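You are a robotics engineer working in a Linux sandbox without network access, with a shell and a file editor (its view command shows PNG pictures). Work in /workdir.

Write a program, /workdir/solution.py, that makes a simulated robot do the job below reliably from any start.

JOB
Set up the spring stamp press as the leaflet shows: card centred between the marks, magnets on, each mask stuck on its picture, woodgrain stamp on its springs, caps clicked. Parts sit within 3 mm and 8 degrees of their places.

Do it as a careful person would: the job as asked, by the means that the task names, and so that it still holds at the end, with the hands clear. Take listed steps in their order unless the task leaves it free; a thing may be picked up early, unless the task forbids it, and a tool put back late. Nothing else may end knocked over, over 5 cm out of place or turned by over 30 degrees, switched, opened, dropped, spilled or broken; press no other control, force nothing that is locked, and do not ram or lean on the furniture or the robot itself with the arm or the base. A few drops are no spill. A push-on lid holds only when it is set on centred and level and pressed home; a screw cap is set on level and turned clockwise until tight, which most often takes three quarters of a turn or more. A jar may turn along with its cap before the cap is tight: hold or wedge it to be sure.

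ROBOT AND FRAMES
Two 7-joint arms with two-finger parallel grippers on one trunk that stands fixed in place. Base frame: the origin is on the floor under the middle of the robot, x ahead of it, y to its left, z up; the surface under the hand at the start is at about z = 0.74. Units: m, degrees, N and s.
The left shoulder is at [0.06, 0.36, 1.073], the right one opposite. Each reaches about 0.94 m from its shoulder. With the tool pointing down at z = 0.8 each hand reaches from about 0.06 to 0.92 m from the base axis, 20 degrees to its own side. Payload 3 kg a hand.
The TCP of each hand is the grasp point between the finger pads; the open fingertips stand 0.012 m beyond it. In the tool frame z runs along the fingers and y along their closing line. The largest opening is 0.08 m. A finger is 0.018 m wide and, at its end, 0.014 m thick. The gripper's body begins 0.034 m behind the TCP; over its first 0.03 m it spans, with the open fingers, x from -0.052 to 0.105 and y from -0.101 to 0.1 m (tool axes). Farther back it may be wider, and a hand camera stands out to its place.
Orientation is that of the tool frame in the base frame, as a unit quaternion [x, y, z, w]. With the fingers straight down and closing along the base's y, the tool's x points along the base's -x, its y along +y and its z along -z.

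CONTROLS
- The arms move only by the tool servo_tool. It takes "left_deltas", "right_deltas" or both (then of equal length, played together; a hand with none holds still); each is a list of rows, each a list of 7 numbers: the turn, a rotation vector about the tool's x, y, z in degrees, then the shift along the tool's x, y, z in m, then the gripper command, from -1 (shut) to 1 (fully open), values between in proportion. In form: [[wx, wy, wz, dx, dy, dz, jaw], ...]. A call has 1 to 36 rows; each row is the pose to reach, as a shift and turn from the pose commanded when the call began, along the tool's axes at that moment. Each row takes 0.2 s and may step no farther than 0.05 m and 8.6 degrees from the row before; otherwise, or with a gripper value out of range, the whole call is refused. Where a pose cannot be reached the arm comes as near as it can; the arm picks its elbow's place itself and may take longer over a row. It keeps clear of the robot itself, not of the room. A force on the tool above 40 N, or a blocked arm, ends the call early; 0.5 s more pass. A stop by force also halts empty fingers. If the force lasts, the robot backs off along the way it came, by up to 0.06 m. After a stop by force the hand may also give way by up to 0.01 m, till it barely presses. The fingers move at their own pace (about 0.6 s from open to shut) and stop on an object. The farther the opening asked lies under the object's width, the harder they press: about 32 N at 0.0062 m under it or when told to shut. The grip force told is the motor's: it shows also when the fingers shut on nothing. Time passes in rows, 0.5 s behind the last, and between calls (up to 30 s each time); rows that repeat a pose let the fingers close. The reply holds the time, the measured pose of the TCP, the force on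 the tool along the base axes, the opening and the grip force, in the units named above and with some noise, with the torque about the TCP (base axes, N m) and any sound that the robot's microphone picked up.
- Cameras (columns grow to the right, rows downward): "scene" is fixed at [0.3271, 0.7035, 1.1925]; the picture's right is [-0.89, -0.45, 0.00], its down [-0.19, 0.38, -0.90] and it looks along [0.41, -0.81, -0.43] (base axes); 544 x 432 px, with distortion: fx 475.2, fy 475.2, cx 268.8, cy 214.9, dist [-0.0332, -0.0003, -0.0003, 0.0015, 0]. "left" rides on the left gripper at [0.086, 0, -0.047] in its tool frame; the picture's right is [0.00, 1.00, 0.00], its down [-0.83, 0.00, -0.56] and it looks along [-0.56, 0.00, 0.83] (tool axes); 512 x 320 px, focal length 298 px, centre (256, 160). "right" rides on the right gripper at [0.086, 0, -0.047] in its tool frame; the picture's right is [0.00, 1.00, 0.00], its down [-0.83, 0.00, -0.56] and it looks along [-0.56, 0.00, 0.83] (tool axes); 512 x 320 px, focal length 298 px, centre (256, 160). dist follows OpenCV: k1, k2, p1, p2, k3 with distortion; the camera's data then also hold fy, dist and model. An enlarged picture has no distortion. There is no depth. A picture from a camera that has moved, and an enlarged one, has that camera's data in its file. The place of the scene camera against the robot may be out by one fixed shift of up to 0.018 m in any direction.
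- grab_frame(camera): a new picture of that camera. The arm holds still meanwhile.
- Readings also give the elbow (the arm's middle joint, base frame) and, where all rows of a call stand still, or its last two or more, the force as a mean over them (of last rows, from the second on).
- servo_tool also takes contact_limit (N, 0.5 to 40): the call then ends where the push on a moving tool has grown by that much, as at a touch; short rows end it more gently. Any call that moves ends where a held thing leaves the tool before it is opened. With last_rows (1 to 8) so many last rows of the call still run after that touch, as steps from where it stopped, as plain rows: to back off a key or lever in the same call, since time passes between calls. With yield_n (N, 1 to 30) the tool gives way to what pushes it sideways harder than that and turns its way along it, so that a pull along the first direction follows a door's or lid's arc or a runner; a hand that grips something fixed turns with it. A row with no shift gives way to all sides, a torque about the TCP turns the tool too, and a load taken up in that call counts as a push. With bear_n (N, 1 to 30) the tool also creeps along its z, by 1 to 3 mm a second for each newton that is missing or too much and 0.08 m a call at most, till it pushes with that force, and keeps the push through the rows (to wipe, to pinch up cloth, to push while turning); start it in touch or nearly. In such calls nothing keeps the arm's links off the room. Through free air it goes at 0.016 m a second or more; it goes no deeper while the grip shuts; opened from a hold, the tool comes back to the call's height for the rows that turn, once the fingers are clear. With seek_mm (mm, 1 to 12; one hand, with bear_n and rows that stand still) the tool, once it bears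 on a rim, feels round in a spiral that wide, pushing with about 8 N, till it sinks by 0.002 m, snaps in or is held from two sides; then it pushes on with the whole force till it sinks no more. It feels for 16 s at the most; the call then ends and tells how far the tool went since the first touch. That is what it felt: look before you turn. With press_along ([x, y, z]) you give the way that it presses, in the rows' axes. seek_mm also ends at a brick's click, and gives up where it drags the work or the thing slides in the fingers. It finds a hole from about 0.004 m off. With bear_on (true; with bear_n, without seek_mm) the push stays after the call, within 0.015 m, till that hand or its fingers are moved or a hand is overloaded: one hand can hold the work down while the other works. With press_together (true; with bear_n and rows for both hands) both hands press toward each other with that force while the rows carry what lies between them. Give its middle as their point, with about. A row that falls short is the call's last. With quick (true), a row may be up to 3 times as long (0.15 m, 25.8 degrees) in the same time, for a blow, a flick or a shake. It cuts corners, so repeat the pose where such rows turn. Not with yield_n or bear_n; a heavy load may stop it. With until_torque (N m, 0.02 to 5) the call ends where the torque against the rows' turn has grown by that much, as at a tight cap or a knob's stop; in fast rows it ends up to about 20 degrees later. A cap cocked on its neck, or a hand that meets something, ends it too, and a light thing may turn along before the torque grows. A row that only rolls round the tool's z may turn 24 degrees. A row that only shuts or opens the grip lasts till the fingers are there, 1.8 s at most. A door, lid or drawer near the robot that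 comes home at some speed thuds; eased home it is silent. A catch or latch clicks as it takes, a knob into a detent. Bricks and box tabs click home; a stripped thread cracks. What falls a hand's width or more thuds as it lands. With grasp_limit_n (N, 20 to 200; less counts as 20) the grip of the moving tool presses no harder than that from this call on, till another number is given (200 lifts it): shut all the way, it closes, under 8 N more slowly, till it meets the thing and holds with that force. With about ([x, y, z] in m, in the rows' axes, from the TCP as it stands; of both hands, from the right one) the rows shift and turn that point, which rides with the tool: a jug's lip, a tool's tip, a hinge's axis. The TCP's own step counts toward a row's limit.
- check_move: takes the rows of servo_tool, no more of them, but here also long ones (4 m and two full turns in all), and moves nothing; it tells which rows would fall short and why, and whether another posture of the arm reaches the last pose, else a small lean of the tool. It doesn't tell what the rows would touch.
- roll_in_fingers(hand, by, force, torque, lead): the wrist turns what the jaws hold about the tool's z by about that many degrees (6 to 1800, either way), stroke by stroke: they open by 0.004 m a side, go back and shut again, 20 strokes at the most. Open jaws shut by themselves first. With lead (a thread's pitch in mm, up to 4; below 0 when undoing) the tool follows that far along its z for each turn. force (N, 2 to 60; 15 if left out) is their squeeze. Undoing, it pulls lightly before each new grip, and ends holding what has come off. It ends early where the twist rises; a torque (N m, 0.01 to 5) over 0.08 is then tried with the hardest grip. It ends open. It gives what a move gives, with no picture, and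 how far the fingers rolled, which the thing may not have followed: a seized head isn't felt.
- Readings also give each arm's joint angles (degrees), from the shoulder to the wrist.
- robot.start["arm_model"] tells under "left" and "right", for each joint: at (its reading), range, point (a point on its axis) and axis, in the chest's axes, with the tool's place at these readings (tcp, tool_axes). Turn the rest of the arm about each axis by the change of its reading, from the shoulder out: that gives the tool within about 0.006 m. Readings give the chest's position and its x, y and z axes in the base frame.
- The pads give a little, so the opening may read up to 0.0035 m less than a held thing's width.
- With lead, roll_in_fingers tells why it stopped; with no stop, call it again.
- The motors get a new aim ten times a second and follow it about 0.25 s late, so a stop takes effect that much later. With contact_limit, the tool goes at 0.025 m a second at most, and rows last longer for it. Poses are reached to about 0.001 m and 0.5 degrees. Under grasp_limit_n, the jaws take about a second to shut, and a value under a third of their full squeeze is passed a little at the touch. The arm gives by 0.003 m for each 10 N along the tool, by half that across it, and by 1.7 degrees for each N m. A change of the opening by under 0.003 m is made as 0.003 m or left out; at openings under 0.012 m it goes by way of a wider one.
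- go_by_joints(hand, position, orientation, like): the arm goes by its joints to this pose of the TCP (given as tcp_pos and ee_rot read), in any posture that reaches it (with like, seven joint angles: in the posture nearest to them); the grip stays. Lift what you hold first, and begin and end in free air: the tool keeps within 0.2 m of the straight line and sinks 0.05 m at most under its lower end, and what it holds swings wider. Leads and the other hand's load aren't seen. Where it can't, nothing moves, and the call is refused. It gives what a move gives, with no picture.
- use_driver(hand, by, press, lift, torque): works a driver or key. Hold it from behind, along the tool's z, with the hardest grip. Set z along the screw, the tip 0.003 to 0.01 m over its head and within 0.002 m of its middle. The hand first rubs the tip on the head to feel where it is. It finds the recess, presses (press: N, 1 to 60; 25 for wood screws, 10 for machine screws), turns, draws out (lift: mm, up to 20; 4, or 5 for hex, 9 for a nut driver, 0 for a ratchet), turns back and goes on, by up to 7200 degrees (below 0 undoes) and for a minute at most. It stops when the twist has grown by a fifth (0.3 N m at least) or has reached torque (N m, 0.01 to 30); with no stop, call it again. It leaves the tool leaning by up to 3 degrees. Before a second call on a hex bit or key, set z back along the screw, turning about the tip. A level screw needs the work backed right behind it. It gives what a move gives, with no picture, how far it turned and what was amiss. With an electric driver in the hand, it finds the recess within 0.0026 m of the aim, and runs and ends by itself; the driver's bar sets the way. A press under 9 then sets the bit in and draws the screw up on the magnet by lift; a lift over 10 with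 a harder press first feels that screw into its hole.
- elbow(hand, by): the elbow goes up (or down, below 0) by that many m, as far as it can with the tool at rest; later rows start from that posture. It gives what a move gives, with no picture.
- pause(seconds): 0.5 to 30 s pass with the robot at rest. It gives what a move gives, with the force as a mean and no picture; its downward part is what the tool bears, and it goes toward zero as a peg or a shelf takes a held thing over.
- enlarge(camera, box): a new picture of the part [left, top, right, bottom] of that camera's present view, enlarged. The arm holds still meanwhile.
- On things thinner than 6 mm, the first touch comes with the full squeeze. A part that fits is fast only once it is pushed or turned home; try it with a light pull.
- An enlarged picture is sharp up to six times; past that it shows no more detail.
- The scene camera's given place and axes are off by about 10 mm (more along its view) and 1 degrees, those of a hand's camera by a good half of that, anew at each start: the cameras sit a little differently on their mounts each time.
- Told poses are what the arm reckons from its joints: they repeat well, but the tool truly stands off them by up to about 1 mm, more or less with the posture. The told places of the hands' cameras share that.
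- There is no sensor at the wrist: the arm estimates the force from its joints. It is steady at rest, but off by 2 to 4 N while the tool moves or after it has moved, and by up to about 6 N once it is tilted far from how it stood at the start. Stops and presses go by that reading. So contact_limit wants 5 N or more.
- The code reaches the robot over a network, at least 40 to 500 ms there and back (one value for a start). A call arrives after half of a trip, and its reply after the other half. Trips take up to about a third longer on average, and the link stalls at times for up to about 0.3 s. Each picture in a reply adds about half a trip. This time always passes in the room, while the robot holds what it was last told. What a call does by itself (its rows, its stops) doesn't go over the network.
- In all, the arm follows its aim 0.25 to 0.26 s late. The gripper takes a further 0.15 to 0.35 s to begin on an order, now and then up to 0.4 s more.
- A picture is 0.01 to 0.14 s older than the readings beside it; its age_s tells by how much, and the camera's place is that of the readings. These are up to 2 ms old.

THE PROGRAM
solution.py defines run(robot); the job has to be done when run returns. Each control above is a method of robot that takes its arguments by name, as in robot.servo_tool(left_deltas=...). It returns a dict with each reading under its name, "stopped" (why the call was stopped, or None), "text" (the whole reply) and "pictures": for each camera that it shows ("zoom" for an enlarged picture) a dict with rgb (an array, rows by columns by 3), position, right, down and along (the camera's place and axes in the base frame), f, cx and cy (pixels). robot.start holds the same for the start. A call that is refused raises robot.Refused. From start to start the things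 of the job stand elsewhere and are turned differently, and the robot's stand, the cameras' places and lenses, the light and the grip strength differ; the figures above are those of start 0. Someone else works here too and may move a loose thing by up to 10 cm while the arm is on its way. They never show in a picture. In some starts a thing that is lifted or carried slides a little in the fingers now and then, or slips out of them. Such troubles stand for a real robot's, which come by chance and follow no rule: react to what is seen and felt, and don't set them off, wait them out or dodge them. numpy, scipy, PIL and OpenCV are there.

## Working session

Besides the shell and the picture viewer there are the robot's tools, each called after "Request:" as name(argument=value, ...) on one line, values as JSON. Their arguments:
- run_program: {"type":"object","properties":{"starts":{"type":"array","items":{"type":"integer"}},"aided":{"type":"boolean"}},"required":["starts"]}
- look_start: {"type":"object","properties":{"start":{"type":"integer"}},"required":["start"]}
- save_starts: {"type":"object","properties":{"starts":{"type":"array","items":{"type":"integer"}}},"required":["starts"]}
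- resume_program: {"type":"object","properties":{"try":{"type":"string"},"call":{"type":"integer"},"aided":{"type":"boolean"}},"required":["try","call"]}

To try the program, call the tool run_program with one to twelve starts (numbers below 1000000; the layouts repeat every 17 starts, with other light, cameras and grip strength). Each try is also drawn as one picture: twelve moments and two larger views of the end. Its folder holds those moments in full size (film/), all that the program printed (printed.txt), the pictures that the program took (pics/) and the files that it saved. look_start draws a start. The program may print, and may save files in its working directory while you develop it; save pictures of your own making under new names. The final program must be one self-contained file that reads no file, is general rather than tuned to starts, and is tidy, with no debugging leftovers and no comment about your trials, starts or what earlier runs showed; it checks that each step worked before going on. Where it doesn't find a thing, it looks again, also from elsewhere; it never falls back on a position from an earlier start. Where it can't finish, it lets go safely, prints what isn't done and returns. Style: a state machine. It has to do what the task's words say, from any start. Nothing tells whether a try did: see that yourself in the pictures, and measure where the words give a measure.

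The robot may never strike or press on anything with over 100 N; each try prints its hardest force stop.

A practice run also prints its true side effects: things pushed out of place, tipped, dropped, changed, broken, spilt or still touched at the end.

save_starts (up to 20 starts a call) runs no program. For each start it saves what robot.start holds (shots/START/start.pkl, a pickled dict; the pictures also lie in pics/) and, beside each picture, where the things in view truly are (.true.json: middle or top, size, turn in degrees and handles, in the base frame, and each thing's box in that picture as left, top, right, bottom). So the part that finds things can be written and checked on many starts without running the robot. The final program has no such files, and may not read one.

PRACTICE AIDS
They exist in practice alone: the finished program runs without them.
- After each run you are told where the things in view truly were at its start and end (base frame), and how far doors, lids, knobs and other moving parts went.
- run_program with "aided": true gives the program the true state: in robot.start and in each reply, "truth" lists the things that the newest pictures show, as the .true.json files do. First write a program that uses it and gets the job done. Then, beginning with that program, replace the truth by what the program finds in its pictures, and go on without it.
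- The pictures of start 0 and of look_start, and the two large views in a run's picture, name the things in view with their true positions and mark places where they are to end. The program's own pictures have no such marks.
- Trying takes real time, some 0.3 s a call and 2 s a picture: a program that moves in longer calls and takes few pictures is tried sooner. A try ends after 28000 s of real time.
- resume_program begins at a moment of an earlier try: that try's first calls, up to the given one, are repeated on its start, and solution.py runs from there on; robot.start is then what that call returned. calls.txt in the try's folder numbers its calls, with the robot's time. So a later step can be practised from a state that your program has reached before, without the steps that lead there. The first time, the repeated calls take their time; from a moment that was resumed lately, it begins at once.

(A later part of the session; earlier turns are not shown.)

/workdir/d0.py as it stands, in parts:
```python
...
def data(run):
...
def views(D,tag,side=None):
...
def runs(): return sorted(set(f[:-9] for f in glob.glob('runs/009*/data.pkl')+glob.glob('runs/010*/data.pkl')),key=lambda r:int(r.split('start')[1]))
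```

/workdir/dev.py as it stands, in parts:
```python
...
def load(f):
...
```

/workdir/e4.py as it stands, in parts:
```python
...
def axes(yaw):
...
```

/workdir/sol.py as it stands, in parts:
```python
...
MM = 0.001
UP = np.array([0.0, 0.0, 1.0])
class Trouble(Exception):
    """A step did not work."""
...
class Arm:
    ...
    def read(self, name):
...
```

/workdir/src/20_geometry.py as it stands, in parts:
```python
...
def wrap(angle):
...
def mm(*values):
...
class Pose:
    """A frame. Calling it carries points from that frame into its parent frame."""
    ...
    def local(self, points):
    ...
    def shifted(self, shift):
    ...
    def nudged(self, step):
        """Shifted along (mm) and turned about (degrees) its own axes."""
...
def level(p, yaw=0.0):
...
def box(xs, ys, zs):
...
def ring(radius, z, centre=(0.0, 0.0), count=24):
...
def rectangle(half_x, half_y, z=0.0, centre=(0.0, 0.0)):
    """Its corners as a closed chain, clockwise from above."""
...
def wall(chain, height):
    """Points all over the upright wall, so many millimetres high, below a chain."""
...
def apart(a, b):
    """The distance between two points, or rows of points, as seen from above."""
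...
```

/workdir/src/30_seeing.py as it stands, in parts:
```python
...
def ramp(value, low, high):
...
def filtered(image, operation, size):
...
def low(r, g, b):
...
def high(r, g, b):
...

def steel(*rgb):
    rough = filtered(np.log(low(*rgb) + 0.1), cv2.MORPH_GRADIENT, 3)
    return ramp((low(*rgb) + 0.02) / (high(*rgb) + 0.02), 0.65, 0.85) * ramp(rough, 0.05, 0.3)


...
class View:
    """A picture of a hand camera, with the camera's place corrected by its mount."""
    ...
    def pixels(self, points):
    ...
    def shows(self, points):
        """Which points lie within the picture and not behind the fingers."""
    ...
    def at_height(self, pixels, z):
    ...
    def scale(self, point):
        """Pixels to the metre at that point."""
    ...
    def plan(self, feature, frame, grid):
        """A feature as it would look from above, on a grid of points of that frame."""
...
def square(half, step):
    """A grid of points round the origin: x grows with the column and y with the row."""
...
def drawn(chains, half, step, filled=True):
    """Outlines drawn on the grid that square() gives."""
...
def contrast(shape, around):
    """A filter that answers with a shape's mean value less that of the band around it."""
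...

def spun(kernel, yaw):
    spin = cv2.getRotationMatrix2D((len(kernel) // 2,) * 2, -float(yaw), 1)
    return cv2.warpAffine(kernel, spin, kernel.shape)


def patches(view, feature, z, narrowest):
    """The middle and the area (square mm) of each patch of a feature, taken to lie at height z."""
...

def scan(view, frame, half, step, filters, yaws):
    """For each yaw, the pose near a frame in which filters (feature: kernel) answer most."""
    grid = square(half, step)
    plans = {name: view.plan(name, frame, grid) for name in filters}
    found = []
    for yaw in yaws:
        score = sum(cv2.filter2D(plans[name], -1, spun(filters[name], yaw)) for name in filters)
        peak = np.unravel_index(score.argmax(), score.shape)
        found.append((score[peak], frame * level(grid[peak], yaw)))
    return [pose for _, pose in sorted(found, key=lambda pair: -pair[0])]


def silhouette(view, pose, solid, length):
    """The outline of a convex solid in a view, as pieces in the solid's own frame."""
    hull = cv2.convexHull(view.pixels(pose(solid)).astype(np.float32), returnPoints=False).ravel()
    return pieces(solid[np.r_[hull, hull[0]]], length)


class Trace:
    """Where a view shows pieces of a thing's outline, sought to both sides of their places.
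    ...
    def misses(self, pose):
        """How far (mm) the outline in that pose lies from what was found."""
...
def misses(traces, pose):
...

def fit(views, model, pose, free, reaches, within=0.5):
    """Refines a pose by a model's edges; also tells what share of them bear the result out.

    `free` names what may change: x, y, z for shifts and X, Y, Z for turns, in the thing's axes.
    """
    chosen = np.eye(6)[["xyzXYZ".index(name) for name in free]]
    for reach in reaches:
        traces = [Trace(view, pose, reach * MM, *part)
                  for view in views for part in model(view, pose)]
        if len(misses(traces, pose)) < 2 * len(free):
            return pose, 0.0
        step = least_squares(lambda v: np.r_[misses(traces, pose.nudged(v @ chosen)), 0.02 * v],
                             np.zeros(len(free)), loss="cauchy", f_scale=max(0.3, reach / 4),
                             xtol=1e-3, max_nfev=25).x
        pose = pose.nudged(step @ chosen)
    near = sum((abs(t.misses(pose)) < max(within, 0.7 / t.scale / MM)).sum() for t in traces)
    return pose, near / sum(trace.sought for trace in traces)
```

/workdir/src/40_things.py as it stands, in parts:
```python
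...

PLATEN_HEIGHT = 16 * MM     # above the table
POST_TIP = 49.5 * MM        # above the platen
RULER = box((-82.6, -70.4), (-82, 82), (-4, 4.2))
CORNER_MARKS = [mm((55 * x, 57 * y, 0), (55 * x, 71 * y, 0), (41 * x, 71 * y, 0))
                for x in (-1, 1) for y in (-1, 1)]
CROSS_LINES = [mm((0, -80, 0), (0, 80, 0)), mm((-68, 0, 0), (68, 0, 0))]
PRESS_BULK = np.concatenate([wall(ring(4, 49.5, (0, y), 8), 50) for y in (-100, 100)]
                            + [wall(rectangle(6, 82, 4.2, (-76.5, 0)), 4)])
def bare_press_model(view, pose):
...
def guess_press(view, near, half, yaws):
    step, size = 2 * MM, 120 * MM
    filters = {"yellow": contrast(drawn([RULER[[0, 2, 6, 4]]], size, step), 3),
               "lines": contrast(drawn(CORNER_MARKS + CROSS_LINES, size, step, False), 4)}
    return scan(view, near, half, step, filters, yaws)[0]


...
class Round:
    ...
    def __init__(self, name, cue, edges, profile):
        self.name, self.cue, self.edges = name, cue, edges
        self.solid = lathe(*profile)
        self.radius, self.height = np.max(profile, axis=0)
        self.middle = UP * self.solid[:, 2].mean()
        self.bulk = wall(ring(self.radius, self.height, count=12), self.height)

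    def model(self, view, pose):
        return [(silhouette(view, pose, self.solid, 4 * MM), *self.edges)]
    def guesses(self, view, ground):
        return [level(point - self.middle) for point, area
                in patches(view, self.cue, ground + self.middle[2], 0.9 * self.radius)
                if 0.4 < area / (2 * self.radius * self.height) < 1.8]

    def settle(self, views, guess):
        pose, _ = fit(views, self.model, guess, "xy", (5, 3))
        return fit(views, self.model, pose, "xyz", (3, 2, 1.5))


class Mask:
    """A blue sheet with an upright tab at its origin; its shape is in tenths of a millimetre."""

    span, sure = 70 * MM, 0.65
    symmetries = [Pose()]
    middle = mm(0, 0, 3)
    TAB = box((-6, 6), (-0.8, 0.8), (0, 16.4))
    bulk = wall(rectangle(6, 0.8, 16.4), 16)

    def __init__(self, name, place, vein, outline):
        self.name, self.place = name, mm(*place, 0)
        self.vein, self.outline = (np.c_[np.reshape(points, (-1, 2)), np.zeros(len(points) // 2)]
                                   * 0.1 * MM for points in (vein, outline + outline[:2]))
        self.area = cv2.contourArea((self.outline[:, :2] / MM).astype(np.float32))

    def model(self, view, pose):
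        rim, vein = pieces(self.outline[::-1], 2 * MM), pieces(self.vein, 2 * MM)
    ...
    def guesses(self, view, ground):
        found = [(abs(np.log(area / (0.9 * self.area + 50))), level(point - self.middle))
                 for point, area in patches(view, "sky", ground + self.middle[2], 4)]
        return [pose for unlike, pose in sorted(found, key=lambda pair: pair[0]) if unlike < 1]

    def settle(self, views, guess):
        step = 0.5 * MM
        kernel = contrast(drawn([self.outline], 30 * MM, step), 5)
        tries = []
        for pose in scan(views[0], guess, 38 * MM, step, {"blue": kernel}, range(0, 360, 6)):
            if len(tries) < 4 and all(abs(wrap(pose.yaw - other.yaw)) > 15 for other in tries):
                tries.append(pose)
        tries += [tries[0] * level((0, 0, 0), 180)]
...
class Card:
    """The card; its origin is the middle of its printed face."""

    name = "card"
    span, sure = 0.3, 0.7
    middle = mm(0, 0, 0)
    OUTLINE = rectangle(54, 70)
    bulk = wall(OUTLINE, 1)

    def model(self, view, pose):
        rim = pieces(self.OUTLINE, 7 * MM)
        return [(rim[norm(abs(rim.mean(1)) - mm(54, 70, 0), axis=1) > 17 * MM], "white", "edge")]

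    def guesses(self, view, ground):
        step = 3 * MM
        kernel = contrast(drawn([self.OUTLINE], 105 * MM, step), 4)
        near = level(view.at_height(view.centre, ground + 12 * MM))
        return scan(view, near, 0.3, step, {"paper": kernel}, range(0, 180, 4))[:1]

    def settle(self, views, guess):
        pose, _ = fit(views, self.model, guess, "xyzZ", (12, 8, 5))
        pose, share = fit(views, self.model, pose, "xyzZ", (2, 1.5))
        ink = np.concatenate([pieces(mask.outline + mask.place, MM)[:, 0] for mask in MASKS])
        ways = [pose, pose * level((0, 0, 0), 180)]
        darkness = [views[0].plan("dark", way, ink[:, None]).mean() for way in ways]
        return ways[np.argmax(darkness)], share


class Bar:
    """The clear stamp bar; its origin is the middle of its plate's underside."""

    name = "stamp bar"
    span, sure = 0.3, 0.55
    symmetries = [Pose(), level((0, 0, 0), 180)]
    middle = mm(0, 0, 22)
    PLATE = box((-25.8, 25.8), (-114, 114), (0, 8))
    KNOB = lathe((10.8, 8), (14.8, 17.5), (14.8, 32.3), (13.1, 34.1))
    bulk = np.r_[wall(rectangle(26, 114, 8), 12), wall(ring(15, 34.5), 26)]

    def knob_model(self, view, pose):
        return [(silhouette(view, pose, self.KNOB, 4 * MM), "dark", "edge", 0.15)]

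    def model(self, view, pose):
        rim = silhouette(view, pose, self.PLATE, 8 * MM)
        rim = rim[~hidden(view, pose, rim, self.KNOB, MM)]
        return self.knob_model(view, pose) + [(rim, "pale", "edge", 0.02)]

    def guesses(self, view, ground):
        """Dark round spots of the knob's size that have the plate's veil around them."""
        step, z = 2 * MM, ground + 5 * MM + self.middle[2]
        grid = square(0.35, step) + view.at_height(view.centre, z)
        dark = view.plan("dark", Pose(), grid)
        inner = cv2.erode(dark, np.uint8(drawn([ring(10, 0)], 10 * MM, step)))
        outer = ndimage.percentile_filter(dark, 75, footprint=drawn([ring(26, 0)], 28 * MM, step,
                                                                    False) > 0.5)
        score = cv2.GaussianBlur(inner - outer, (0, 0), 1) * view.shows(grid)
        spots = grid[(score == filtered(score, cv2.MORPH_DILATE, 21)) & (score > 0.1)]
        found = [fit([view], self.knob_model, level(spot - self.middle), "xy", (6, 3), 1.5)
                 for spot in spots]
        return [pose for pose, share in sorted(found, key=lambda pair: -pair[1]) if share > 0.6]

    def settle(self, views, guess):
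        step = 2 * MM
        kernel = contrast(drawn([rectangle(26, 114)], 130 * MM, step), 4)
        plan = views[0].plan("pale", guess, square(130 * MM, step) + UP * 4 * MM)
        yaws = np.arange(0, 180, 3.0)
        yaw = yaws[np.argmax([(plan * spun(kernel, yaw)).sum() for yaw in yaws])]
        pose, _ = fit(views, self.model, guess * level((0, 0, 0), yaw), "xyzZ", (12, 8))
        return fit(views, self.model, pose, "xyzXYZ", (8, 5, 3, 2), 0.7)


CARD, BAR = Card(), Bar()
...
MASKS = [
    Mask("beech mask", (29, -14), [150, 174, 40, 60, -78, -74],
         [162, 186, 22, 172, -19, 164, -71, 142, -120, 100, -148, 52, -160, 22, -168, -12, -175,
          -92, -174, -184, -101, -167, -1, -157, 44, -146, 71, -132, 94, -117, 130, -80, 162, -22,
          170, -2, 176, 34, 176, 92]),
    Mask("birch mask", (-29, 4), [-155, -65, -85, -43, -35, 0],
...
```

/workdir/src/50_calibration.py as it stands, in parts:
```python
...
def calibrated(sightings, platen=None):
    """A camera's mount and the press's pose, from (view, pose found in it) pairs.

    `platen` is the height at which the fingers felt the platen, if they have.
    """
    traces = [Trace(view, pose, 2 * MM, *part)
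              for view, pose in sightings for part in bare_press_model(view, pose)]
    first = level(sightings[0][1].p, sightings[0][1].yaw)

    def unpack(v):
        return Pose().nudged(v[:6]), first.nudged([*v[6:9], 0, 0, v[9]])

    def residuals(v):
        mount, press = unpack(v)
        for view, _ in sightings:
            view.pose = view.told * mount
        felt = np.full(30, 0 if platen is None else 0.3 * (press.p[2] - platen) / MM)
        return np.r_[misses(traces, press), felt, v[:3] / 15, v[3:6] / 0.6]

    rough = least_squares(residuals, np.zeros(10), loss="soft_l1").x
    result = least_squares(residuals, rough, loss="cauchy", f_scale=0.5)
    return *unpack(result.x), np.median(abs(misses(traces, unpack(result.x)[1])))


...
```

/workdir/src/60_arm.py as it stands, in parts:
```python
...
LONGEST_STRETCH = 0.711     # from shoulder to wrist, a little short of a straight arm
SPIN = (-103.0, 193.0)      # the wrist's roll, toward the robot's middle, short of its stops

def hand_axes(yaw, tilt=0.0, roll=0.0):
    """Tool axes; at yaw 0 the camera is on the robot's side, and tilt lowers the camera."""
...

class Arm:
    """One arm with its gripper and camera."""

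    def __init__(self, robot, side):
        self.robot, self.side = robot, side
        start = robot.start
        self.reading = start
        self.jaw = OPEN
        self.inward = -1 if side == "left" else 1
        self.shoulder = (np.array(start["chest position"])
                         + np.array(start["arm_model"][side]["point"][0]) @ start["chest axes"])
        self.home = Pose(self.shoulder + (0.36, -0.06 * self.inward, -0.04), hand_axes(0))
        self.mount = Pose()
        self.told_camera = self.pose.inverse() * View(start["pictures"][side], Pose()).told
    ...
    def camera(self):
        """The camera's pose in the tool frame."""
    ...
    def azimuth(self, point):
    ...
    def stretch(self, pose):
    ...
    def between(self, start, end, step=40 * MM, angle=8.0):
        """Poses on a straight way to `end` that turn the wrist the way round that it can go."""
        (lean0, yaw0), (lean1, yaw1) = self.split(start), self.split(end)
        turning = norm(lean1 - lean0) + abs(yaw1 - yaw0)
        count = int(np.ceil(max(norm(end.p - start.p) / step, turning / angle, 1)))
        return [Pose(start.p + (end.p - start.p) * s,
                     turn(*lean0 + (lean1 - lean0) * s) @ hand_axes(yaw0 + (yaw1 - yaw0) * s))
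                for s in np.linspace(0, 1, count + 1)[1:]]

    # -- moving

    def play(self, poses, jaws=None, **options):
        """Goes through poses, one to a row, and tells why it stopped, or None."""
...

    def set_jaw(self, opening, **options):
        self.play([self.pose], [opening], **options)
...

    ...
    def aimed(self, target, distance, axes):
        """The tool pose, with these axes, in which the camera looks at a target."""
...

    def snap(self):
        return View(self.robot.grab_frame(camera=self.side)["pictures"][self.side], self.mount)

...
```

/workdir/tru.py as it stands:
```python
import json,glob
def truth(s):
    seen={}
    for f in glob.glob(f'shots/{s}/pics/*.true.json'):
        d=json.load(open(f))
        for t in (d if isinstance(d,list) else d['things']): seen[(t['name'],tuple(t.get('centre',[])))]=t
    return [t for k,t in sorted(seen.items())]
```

```bash
cd /workdir; python3 - <<'P'
t=open('src/40_things.py').read()
a=t.index('        """Dark round spots'); b=t.index('    def settle',a)
t=t[:a]+'''        found = [fit([view], self.knob_model, level(point - self.middle), "xy", (6, 3), 1.5)
                 for point, area in patches(view, "black", ground + self.middle[2], 14)
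                 if 400 < area < 1900]
        return [pose for pose, share in sorted(found, key=lambda pair: -pair[1]) if share > 0.6]

'''+t[b:]
open('src/40_things.py','w').write(t)
t=open('src/30_seeing.py').read()
t=t.replace('''def steel(*rgb):
    rough = filtered(np.log(low(*rgb) + 0.1), cv2.MORPH_GRADIENT, 3)
    return ramp((low(*rgb) + 0.02) / (high(*rgb) + 0.02), 0.65, 0.85) * ramp(rough, 0.05, 0.3)
''','''def grey(*rgb):
    return ramp((low(*rgb) + 0.05) / (high(*rgb) + 0.05), 0.67, 0.85)


def steel(*rgb):
    rough = filtered(np.log(low(*rgb) + 0.1), cv2.MORPH_GRADIENT, 3)
    return grey(*rgb) * ramp(rough, 0.05, 0.3)
''').replace('''    "dark":''','''    "black": lambda r, g, b: grey(r, g, b) * ramp(-high(r, g, b), -0.47, -0.37),
    "dark":''',1)
open('src/30_seeing.py','w').write(t)
P
./build; cat > t6.py <<'P'
from d0 import *
ims=[]
for r in runs():
  D=data(r); s=r[9:]+' '; w=views(D,'survey','right')[0]
  V=views(D,'bar'); t=D['truth']['woodgrain stamp bar'][0]; t0=time.time(); s+='BAR '
  for u in (w,V[2],V[0]):
    G=BAR.guesses(u,.752); s+=str([round(apart(g.p,t['centre'])*1e3) for g in G])
  if G:
    for vs in ([V[0]],[V[0],V[2]]):
      p,sh=BAR.settle(vs,G[0]); c=p(mm(0,0,15.5))-t['centre']; s+=' %.0f %.0f %.0f y%.1f t%.0f/%.0f %.2f;'%(*c*1e3,(p.yaw-t['yaw']+90)%180-90,p.tilt,t['tilt'],sh)
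  v=views(D,'masks')[0]; w=views(D,'survey','left')[0]; s+=' MASKS '; wrong=0
  for m in MASKS:
    t=D['truth']['blue '+m.name][0]
    for u in (w,v):
      G=m.guesses(u,.748); k=[i for i,g in enumerate(G) if apart(g.p,t['centre'])<.012]; s+='%s/%d '%(k[0] if k else '-',len(G))
    z=views(D,'mask:blue '+m.name)[0]
    for o in MASKS:
      if not k: continue
      p,sh=o.settle([z],G[k[0]])
      if o is m: s+='%.2f|'%sh
      elif abs(p.p[2]-.748)<.02: wrong=max(wrong,sh)
  print(s,'wrong %.2f'%wrong)
P
python3 t6.py
```

```text
start0 BAR [7][5][4] 0 0 -1 y-0.1 t1/0 0.95; -0 0 -1 y-0.1 t1/0 0.94; MASKS 5/11 2/4 0.94|9/10 3/5 0.89|1/11 0/3 0.93|-/10 0/5 0.91|9/14 1/6 0.89| wrong 0.44
start1 BAR [8][5][4] 0 -0 0 y-0.3 t0/0 0.61; 0 -0 -0 y-0.2 t0/0 0.76; MASKS 1/2 1/5 0.96|3/4 1/4 0.84|0/2 0/4 0.79|-/8 0/3 0.65|-/5 0/5 0.89| wrong 0.39
start2 BAR [][6][4] 1 -0 -3 y0.1 t1/0 0.87; 0 -0 -1 y0.1 t1/0 0.83; MASKS 0/14 0/4 0.93|0/15 0/4 0.92|0/12 0/3 0.93|14/21 0/2 0.86|2/17 0/5 0.86| wrong 0.40
start4 BAR [2][5][2] -1 -0 -1 y0.3 t1/0 0.86; -1 -1 -1 y0.4 t0/0 0.85; MASKS 1/5 0/5 0.90|2/7 0/5 0.87|0/3 0/4 0.87|-/10 0/2 0.78|3/9 0/5 0.82| wrong 0.50
start6 BAR [][5][4] 0 -0 -2 y-0.6 t10/9 0.93; -0 -0 -1 y-0.6 t9/9 0.96; MASKS 1/3 1/4 0.96|2/3 1/4 0.88|0/2 0/3 0.82|-/2 0/3 0.88|3/4 0/4 0.77| wrong 0.49
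start7 BAR [6][7][4] -0 1 -1 y0.1 t0/0 0.75; -0 1 0 y0.2 t0/0 0.85; MASKS 2/9 0/5 0.90|5/12 0/5 0.91|0/9 0/4 0.84|-/11 0/2 0.75|1/14 0/4 0.88| wrong 0.56
start8 BAR [4][5][3] -0 0 -2 y0.4 t1/0 0.97; -1 0 -1 y0.4 t1/0 0.96; MASKS 2/11 0/6 0.94|2/13 0/6 0.86|0/10 0/5 0.85|-/9 0/2 0.76|1/14 0/4 0.82| wrong 0.42
start9 BAR [7][3][3] 0 1 -0 y-0.0 t3/3 0.94; 0 1 -0 y0.0 t3/3 0.97; MASKS 1/4 1/3 0.93|2/4 2/4 0.85|0/3 0/3 0.83|-/5 0/3 0.86|0/5 0/5 0.87| wrong 0.53
start10 BAR [4][3][5] -1 1 -2 y0.6 t20/20 0.93; -1 1 -1 y0.4 t21/20 0.87; MASKS 1/3 1/4 0.93|1/4 0/4 0.88|0/3 0/3 0.89|-/1 0/2 0.81|0/4 0/5 0.86| wrong 0.41
start12 BAR [][][2] -0 -0 -3 y-0.0 t0/0 0.74; -1 -0 -2 y0.1 t0/0 0.73; MASKS 1/3 0/5 0.93|2/4 1/5 0.95|0/3 0/4 0.89|-/4 0/2 0.78|1/4 0/5 0.82| wrong 0.39
start13 BAR [4][][3] 2 1 -6 y-0.7 t2/0 0.90; -1 1 -0 y-0.5 t0/0 0.82; MASKS 1/3 1/3 0.92|2/4 2/4 0.86|0/3 0/2 0.85|1/3 0/3 0.40|1/4 1/5 0.89| wrong 0.39
start14 BAR [][3][4] 0 2 -1 y-0.3 t1/1 0.89; 0 2 -1 y-0.2 t1/1 0.92; MASKS 1/3 1/4 0.94|2/4 0/4 0.91|0/2 0/3 0.89|-/3 1/4 0.89|1/4 0/6 0.91| wrong 0.51
start15 BAR [4][5][3] -0 1 -2 y-0.1 t1/0 0.80; -0 1 -1 y-0.0 t0/0 0.82; MASKS 1/4 1/5 0.94|3/5 0/4 0.92|0/3 0/4 0.76|3/6 0/2 0.82|4/7 0/5 0.82| wrong 0.42
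```

```bash
cd /workdir; python3 - <<'P'
t=open('src/30_seeing.py').read()
a=t.index('def scan'); b=t.index('def silhouette')
t=t[:a]+'''def scan(view, frame, half, step, yaws, **filters):
    """For each yaw, the pose near a frame in which the filters answer most; the best come first.

    Each filter is named after a feature and is a function that gives the kernel for a yaw.
    """
    grid = square(half, step)
    plans = {name: view.plan(name, frame, grid) for name in filters}
    found = []
    for yaw in yaws:
        score = sum(cv2.filter2D(plans[name], -1, filters[name](yaw)) for name in filters)
        peak = np.unravel_index(score.argmax(), score.shape)
        found.append((frame * level(grid[peak], yaw), score[peak]))
    return ranked(found, -np.inf)


def ranked(found, least):
    """Of (pose, score) pairs, the poses that score more than `least`, the best first."""
    return [pose for pose, score in sorted(found, key=lambda pair: -pair[1]) if score > least]


'''+t[b:]
t=t.replace('''def spun(kernel, yaw):
    spin = cv2.getRotationMatrix2D((len(kernel) // 2,) * 2, -float(yaw), 1)
    return cv2.warpAffine(kernel, spin, kernel.shape)
''','''def spinning(kernel):
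    """A function that gives the kernel turned to any yaw."""
    middle = (len(kernel) // 2,) * 2
    return lambda yaw: cv2.warpAffine(kernel, cv2.getRotationMatrix2D(middle, -float(yaw), 1),
                                      kernel.shape)
''')
a=t.index('def fit(')
t=t[:a]+'''def traced(views, model, pose, reach):
    return [Trace(view, pose, reach * MM, *part) for view in views for part in model(view, pose)]


def share_near(traces, pose, within):
    near = sum((abs(t.misses(pose)) < max(within, 0.7 / t.scale / MM)).sum() for t in traces)
    return near / max(sum(trace.sought for trace in traces), 8)


def support(view, model, pose, within=0.7):
    """The share of a model's edges that a view shows within so many mm of their places."""
    return share_near(traced([view], model, pose, 2 * within), pose, within)


def fit(views, model, pose, free, reaches, within=0.5, damping=0.02):
    """Refines a pose by a model's edges; also tells what share of them bear the result out.

    `free` names what may change: x, y, z for shifts and X, Y, Z for turns, in the thing's axes.
    """
    chosen = np.eye(6)[["xyzXYZ".index(name) for name in free]]
    for reach in reaches:
        traces = traced(views, model, pose, reach)
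        if len(misses(traces, pose)) < 2 * len(free):
            return pose, 0.0
        step = least_squares(lambda v: np.r_[misses(traces, pose.nudged(v @ chosen)), damping * v],
                             np.zeros(len(free)), loss="cauchy", f_scale=max(0.3, reach / 4),
                             xtol=1e-3, max_nfev=25).x
        pose = pose.nudged(step @ chosen)
    return pose, share_near(traces, pose, within)
'''
open('src/30_seeing.py','w').write(t)

t=open('src/50_calibration.py').read()
t=t.replace('''[Trace(view, pose, 2 * MM, *part)
              for view, pose in sightings for part in bare_press_model(view, pose)]''','''[trace for view, pose in sightings
              for trace in traced([view], bare_press_model, pose, 2)]''')
open('src/50_calibration.py','w').write(t)

t=open('src/40_things.py').read()
def sub(a,b):
    global t
    assert a in t,a
    t=t.replace(a,b)
sub('''    filters = {"yellow": contrast(drawn([RULER[[0, 2, 6, 4]]], size, step), 3),
               "lines": contrast(drawn(CORNER_MARKS + CROSS_LINES, size, step, False), 4)}
    return scan(view, near, half, step, filters, yaws)[0]''','''    ruler = contrast(drawn([RULER[[0, 2, 6, 4]]], size, step), 3)
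    lines = contrast(drawn(CORNER_MARKS + CROSS_LINES, size, step, False), 4)
    return scan(view, near, half, step, yaws, yellow=spinning(ruler), lines=spinning(lines))[0]''')
sub('''        return [level(point - self.middle) for point, area
                in patches(view, self.cue, ground + self.middle[2], 0.9 * self.radius)
                if 0.4 < area / (2 * self.radius * self.height) < 1.8]
''','''        spots = patches(view, self.cue, ground + self.middle[2], 0.9 * self.radius)
        return ranked([fit([view], self.model, level(point - self.middle), "xy", (5, 3, 2), 1)
                       for point, area in spots
                       if 0.4 < area / (2 * self.radius * self.height) < 1.8], 0.5)
''')
sub('''        found = [(abs(np.log(area / (0.9 * self.area + 50))), level(point - self.middle))
                 for point, area in patches(view, "sky", ground + self.middle[2], 4)]
        return [pose for unlike, pose in sorted(found, key=lambda pair: pair[0]) if unlike < 1]

    def settle(self, views, guess):
        step = 0.5 * MM
        kernel = contrast(drawn([self.outline], 30 * MM, step), 5)
        tries = []
        for pose in scan(views[0], guess, 38 * MM, step, {"blue": kernel}, range(0, 360, 6)):
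            if len(tries) < 4 and all(abs(wrap(pose.yaw - other.yaw)) > 15 for other in tries):
''','''        return ranked([(level(point - self.middle), -abs(np.log(area / (0.9 * self.area + 50))))
                       for point, area in patches(view, "sky", ground + self.middle[2], 4)], -1)

    def settle(self, views, guess):
        view, step = views[0], 0.5 * MM

        def kernel(yaw):
            spin = level((0, 0, 0), yaw)
            tab = view.pixels(guess(spin(self.TAB))).astype(np.float32)
            tab = guess.local(view.at_height(cv2.convexHull(tab)[:, 0], guess.p[2]))
            return contrast(drawn([spin(self.outline), tab], 30 * MM, step), 5)

        tries = []
        for pose in scan(view, guess, 38 * MM, step, range(0, 360, 6), blue=kernel):
            if len(tries) < 5 and all(abs(wrap(pose.yaw - other.yaw)) > 15 for other in tries):
''')
sub('''        return scan(view, near, 0.3, step, {"paper": kernel}, range(0, 180, 4))[:1]''','''        found = scan(view, near, 0.3, step, range(0, 180, 4), paper=spinning(kernel))[0]
        return ranked([self.settle([view], found)], 0.5)''')
sub('''        return [pose for pose, share in sorted(found, key=lambda pair: -pair[1]) if share > 0.6]
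''','''        return ranked([self.settle([view], knob) for knob in ranked(found, 0.6)], 0.4)
''')
sub('''        kernel = contrast(drawn([rectangle(26, 114)], 130 * MM, step), 4)
''','''        kernel = spinning(contrast(drawn([rectangle(26, 114)], 130 * MM, step), 4))
''')
sub('''        yaws = np.arange(0, 180, 3.0)
        yaw = yaws[np.argmax([(plan * spun(kernel, yaw)).sum() for yaw in yaws])]
''','''        yaw = max(range(0, 180, 3), key=lambda yaw: (plan * kernel(yaw)).sum())
''')
sub("bulk = wall(rectangle(6, 0.8, 16.4), 16)","bulk = wall(rectangle(6, 0.8, 16.4), 16)\n    bounds = mm((-24, -20, -0.5), (24, 20, 16.4))")
sub("        self.bulk = wall(ring(self.radius, self.height, count=12), self.height)\n","        self.bulk = wall(ring(self.radius, self.height, count=12), self.height)\n        self.bounds = mm((-10, -10, 0), (10, 10, self.height))\n")
sub("    bulk = wall(OUTLINE, 1)\n","    bulk = wall(OUTLINE, 1)\n    bounds = mm((-54, -70, -1), (54, 70, 0))\n")
sub("wall(ring(15, 34.5), 26)]\n","wall(ring(15, 34.5), 26)]\n    bounds = mm((-26, -114, -3.5), (26, 114, 8))\n")
open('src/40_things.py','w').write(t)
P
cat > src/55_bench.py <<'P'
# ---------------------------------------------------------------- what stands where

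class Bench:
    """The places of the press, of the kit's things and of whatever else stands in the way."""

    def __init__(self):
        self.press = None
        self.card = Pose(mm(0, 0, 1))   # in the press's frame
        self.table = TABLE_ROUGHLY
        self.clutter = np.zeros((0, 3))
        self.seen = {}                  # thing: the poses in which it was last seen lying loose
        self.seated = []                # (thing, pose in the press's frame)

    def obstacles(self, without=None):
        """Points of everything in the way; `without` is the place of a thing to leave out."""
        if self.press is None:
            return self.clutter
        loose = [pose(thing.bulk) for thing, poses in self.seen.items() for pose in poses
                 if without is None or apart(pose.p, without) > 12 * MM]
        seated = [self.press(pose(thing.bulk)) for thing, pose in self.seated]
        return np.concatenate([self.clutter, self.press(PRESS_BULK), *loose, *seated])

    def sweep(self, pose, corners, margin):
        """Drops from the clutter what lies within a thing that is known in its own right."""
        points = pose.local(self.clutter)
        inside = ((points > corners.min(0) - margin) & (points < corners.max(0) + margin)).all(1)
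        self.clutter = self.clutter[~inside]

    def screened(self, view, point):
        """Whether something tall, such as the leaflet, stands between a camera and a point."""
        tall = self.clutter[self.clutter[:, 2] > self.table + 70 * MM] - view.pose.p
        sight = (point - view.pose.p) / norm(point - view.pose.p)
        return (norm(np.cross(tall, sight), axis=1) < 10 * MM).any()

    def is_seated(self, point):
        return any(apart(self.press(pose.p), point) < 9 * MM
                   for thing, pose in self.seated if thing is not CARD)

    def note(self, view, things):
        """Takes note of the loose things that a view shows, and forgets those that have gone."""
        for thing in things:
            unseen = [pose for pose in self.seen.get(thing, [])
                      if not view.shows(pose(thing.bounds)).all()]
            shown = [pose for pose in thing.guesses(view, self.table + 8 * MM)
                     if not self.screened(view, pose.p) and not self.is_seated(pose.p)]
            self.seen[thing] = shown + [old for old in unseen
                                        if all(apart(old.p, new.p) > 20 * MM for new in shown)]
            for pose in shown:
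                self.sweep(pose, thing.bulk, 15 * MM)

    def forget(self, point):
        self.seen = {thing: [pose for pose in poses if apart(pose.p, point) > 15 * MM]
                     for thing, poses in self.seen.items()}
P
python3 - <<'P'
t=open('/workdir/src/40_things.py').read()
t=t.replace("PLATEN_HEIGHT = 16","TABLE_ROUGHLY = 0.74\nPLATEN_HEIGHT = 16")
open('/workdir/src/40_things.py','w').write(t)
t=open('/workdir/src/60_arm.py').read()
def sub(a,b):
    global t
    assert a in t,a
    t=t.replace(a,b)
sub('''class Arm:
    """One arm with its gripper and camera."""

    def __init__(self, robot, side):
        self.robot, self.side = robot, side
''','''def finger_boxes(opening):
    """The fingers as boxes in the tool frame, each given by its lowest and highest corner."""
    gap = opening / 2 / MM
    return np.array([np.sort(mm((-half, side * gap, top), (half, side * (gap + thick), end)), 0)
                     for side in (-1, 1) for half, thick, top, end
                     in ((9, 14, -6, 12.5), (10, 19, -18, -6), (11, 27, -33, -18))])


def box_gaps(boxes, points):
    """How near the points come to each box."""
    outside = np.maximum(boxes[:, :1] - points, points - boxes[:, 1:]).clip(0)
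    return np.sqrt((outside ** 2).sum(2).min(1, initial=1.0))


def lowest(pose, boxes):
    """The height of the lowest corner of boxes that are given in that frame."""
    return pose.p[2] + (boxes * pose.axes[2]).min(1).sum(1).min()


class Arm:
    """One arm with its gripper and camera."""

    def __init__(self, robot, side, bench):
        self.robot, self.side, self.bench = robot, side, bench
        self.load = None    # the thing in the fingers and its pose in the tool frame
''')
sub('''SPIN = (''','''BODY = mm(((-22, -101, -60), (22, 101, -33)), ((-33, -101, -110), (33, 101, -60)),
          ((-55, -20, -100), (0, 20, -44)), ((-45, -45, -260), (45, 45, -110)),
          ((0, -8, -90), (92, 8, -60)))
CAMERA_CASE = mm((-8, -14, -33), (20, 14, -5))      # from the lens, along the tool's axes
SPIN = (''')
sub('''    # -- moving
''','''    # -- what it would hit

    def room(self, pose, points, opening):
        """The gaps between the parts of the hand in that pose and their surroundings."""
        body = np.r_[BODY, [self.camera.p + CAMERA_CASE]]
        near = pose.local(points[apart(points, pose.p) < 0.22])
        return np.r_[box_gaps(np.r_[body, finger_boxes(opening)], near),
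                     lowest(pose, body) - self.bench.table - 24 * MM]

    def risk(self, pose, points, opening, lifts=(0, 20, 45)):
        """What speaks against coming down to a pose: 0 is nothing, infinite rules it out."""
        strain = self.strain(pose)
        if strain == np.inf:
            return strain
        gaps = np.min([self.room(pose.shifted(UP * lift * MM), points, opening)
                       for lift in lifts], 0)
        return strain + 3 * (ramp(gaps, 16 * MM, 0) ** 2).sum() + 100 * (gaps < 2 * MM).sum()

    def best(self, options, points, opening, lifts=(0, 20, 45)):
        """Of (pose, cost) pairs, the one with the least cost and risk together, and that sum."""
        chosen, least = None, 100
        for pose, cost in sorted(options, key=lambda option: option[1] + self.strain(option[0])):
            if cost + self.strain(pose) >= least:
                break
            cost += self.risk(pose, points, opening, lifts)
            if cost < least:
                chosen, least = pose, cost
        return chosen, least

    def headroom(self, pose, points):
        """The smallest gap around the hand and its load on their way through a pose."""
        if self.stretch(pose) > LONGEST_STRETCH + 3 * MM:
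            return -1.0
        floor = self.bench.table + 26 * MM
        gaps = [*self.room(pose, points, self.read("opening")),
                lowest(pose, finger_boxes(self.read("opening"))) - floor]
        if self.load:
            bounds, held = self.load[0].bounds[None], pose * self.load[1]
            gaps += [*box_gaps(bounds, held.local(points)), lowest(held, bounds) - floor]
        return min(gaps)

    # -- moving
''')
a=t.index('    def go('); b=t.index('    def set_jaw')
t=t[:a]+'''    def way(self, *goals, step=40 * MM):
        poses = [goals[0]]
        for goal in goals[1:]:
            poses += self.between(poses[-1], goal, step)
        return poses[1:]

    def go(self, *goals, exact=False):
        """Moves through free air by way of the goals."""
        step = (25 if self.load else 40) * MM
        stopped = self.play(self.way(self.pose, *goals, goals[-1], step=step))
        if not stopped and norm(self.pose.p - goals[-1].p) > (0.4 if exact else 3) * MM:
            stopped = self.play(self.way(self.pose, goals[-1], step=step))
        if stopped:
            raise Trouble(f"the {self.side} arm was stopped: {stopped}")
        if norm(self.pose.p - goals[-1].p) > 4 * MM:
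            raise Trouble(f"the {self.side} arm fell short")

    def travel(self, goal, exact=False):
        """Goes to a pose by the lowest way that keeps the hand and its load clear."""
        points, routes = self.bench.obstacles(), []
        for drawn_in, height in itertools.product((0, 0.25, 0.45), (60, 75, 90, 110, 135, 170, 220)):
            route = [pose.shifted(UP * max(0, self.bench.table + height * MM - pose.p[2]))
                     for pose in (self.pose, goal)]
            if drawn_in:
                route[1:1] = [pose.shifted((self.shoulder - pose.p) * (drawn_in, drawn_in, 0))
                              for pose in route]
            gap = min(self.headroom(pose, points) for pose in self.way(*route, step=15 * MM))
            routes.append((route, gap))
            if gap > 14 * MM:
                break
        self.go(*ranked(routes, -np.inf)[0], goal, exact=exact)

    def feel(self, goal, limit=7):
        """Creeps to a pose or to the first touch, and tells how far short of the pose it ended."""
        self.play(self.way(self.pose, goal, step=5 * MM), contact_limit=limit)
        return norm(self.pose.p - goal.p)

    def rise(self, height=45 * MM):
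        self.go(self.pose.shifted(UP * height))

'''+t[b:]
a=t.index('    def snap(')
t=t[:a]+'''    def vantage(self, target, distance, yaws=(0, -30, 30, 60), tilts=(-15, -5, 5, 15, 25)):
        """A clear pose for looking down on a target as steeply as may be, or None."""
        options = [(self.aimed(target, distance,
                               hand_axes(self.azimuth(target) + self.inward * yaw, tilt)),
                    ((tilt + 20) / 25) ** 2 + rank / 4)
                   for rank, yaw in enumerate(yaws) for tilt in tilts]
        return self.best(options, self.bench.obstacles(), self.read("opening"), (-15, 0))[0]

    def look(self, target, distance, **choice):
        """A picture of a target from above, or None where the hand cannot get there."""
        pose = self.vantage(target, distance, **choice)
        if pose is None:
            return None
        self.travel(pose)
        return self.snap()

    def view(self, picture):
        return View(picture, self.mount, self.pose, finger_boxes(self.read("opening") + 2 * MM))

    def snap(self):
        return self.view(self.robot.grab_frame(camera=self.side)["pictures"][self.side])

    def zoom(self, point, width):
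        """An enlarged picture whose height takes in `width` round a point."""
        view = self.view(self.robot.start["pictures"][self.side])
        view.pose = self.pose * self.camera
        share = np.clip(width * view.scale(point) / view.size[1], 1 / 6, 1)
        half = view.size * share / 2
        middle = np.clip(view.pixels(point), half, view.size - half)
        frame = [*map(float, middle - half), *map(float, middle + half)]
        return self.view(self.robot.enlarge(camera=self.side, box=frame)["pictures"]["zoom"])
'''
open('/workdir/src/60_arm.py','w').write(t)
P
./build
python3 - <<'P'
from d0 import *
for r in runs():
  D=data(r); s=r[9:]+' '; v=views(D,'masks')[0]
  for m in MASKS:
    t=D['truth']['blue '+m.name][0]; G=m.guesses(v,.748); g=min(G,key=lambda g:apart(g.p,t['centre'])); z=views(D,'mask:blue '+m.name)[0]
    p,sh=m.settle([z],g); s+='%.2f y%.0f | '%(sh,wrap(p.yaw-t['yaw']))
  print(s,[round(D['truth']['blue '+m.name][0]['yaw']) for m in MASKS])
P
```

```text
start0 0.94 y-0 | 0.89 y0 | 0.93 y-0 | 0.91 y0 | 0.89 y0 |  [-72, -57, -123, -72, -97]
start1 0.96 y0 | 0.84 y0 | 0.80 y0 | 0.76 y-0 | 0.89 y0 |  [-81, -66, -111, -81, -106]
start2 0.93 y0 | 0.92 y0 | 0.93 y0 | 0.86 y1 | 0.86 y0 |  [-76, -61, -106, -76, -101]
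start4 0.90 y0 | 0.87 y0 | 0.87 y0 | 0.72 y1 | 0.82 y-0 |  [-86, -71, -116, 97, 80]
start6 0.96 y0 | 0.89 y0 | 0.82 y-0 | 0.88 y-2 | 0.77 y-0 |  [-87, -72, -117, 130, -112]
start7 0.90 y1 | 0.91 y0 | 0.84 y0 | 0.81 y1 | 0.88 y0 |  [-98, -83, -128, -98, -123]
start8 0.94 y0 | 0.86 y1 | 0.85 y0 | 0.76 y1 | 0.82 y0 |  [-86, -99, -116, -86, -111]
start9 0.93 y-1 | 0.85 y-0 | 0.83 y-1 | 0.86 y1 | 0.87 y-0 |  [-84, 11, -114, -84, -109]
start10 0.93 y-0 | 0.88 y0 | 0.89 y-0 | 0.81 y0 | 0.86 y-0 |  [-79, -145, -109, -79, -104]
start12 0.93 y0 | 0.95 y0 | 0.89 y-0 | 0.78 y1 | 0.82 y-0 |  [-84, -69, -114, -84, -109]
start13 0.92 y0 | 0.86 y1 | 0.85 y0 | 0.82 y-1 | 0.91 y1 |  [-71, -56, -101, -154, -96]
start14 0.94 y-0 | 0.91 y0 | 0.89 y-0 | 0.89 y1 | 0.91 y-1 |  [-88, -47, -118, -88, -113]
start15 0.94 y0 | 0.92 y0 | 0.76 y0 | 0.82 y-0 | 0.82 y1 |  [-82, -67, -112, -170, -41]
```

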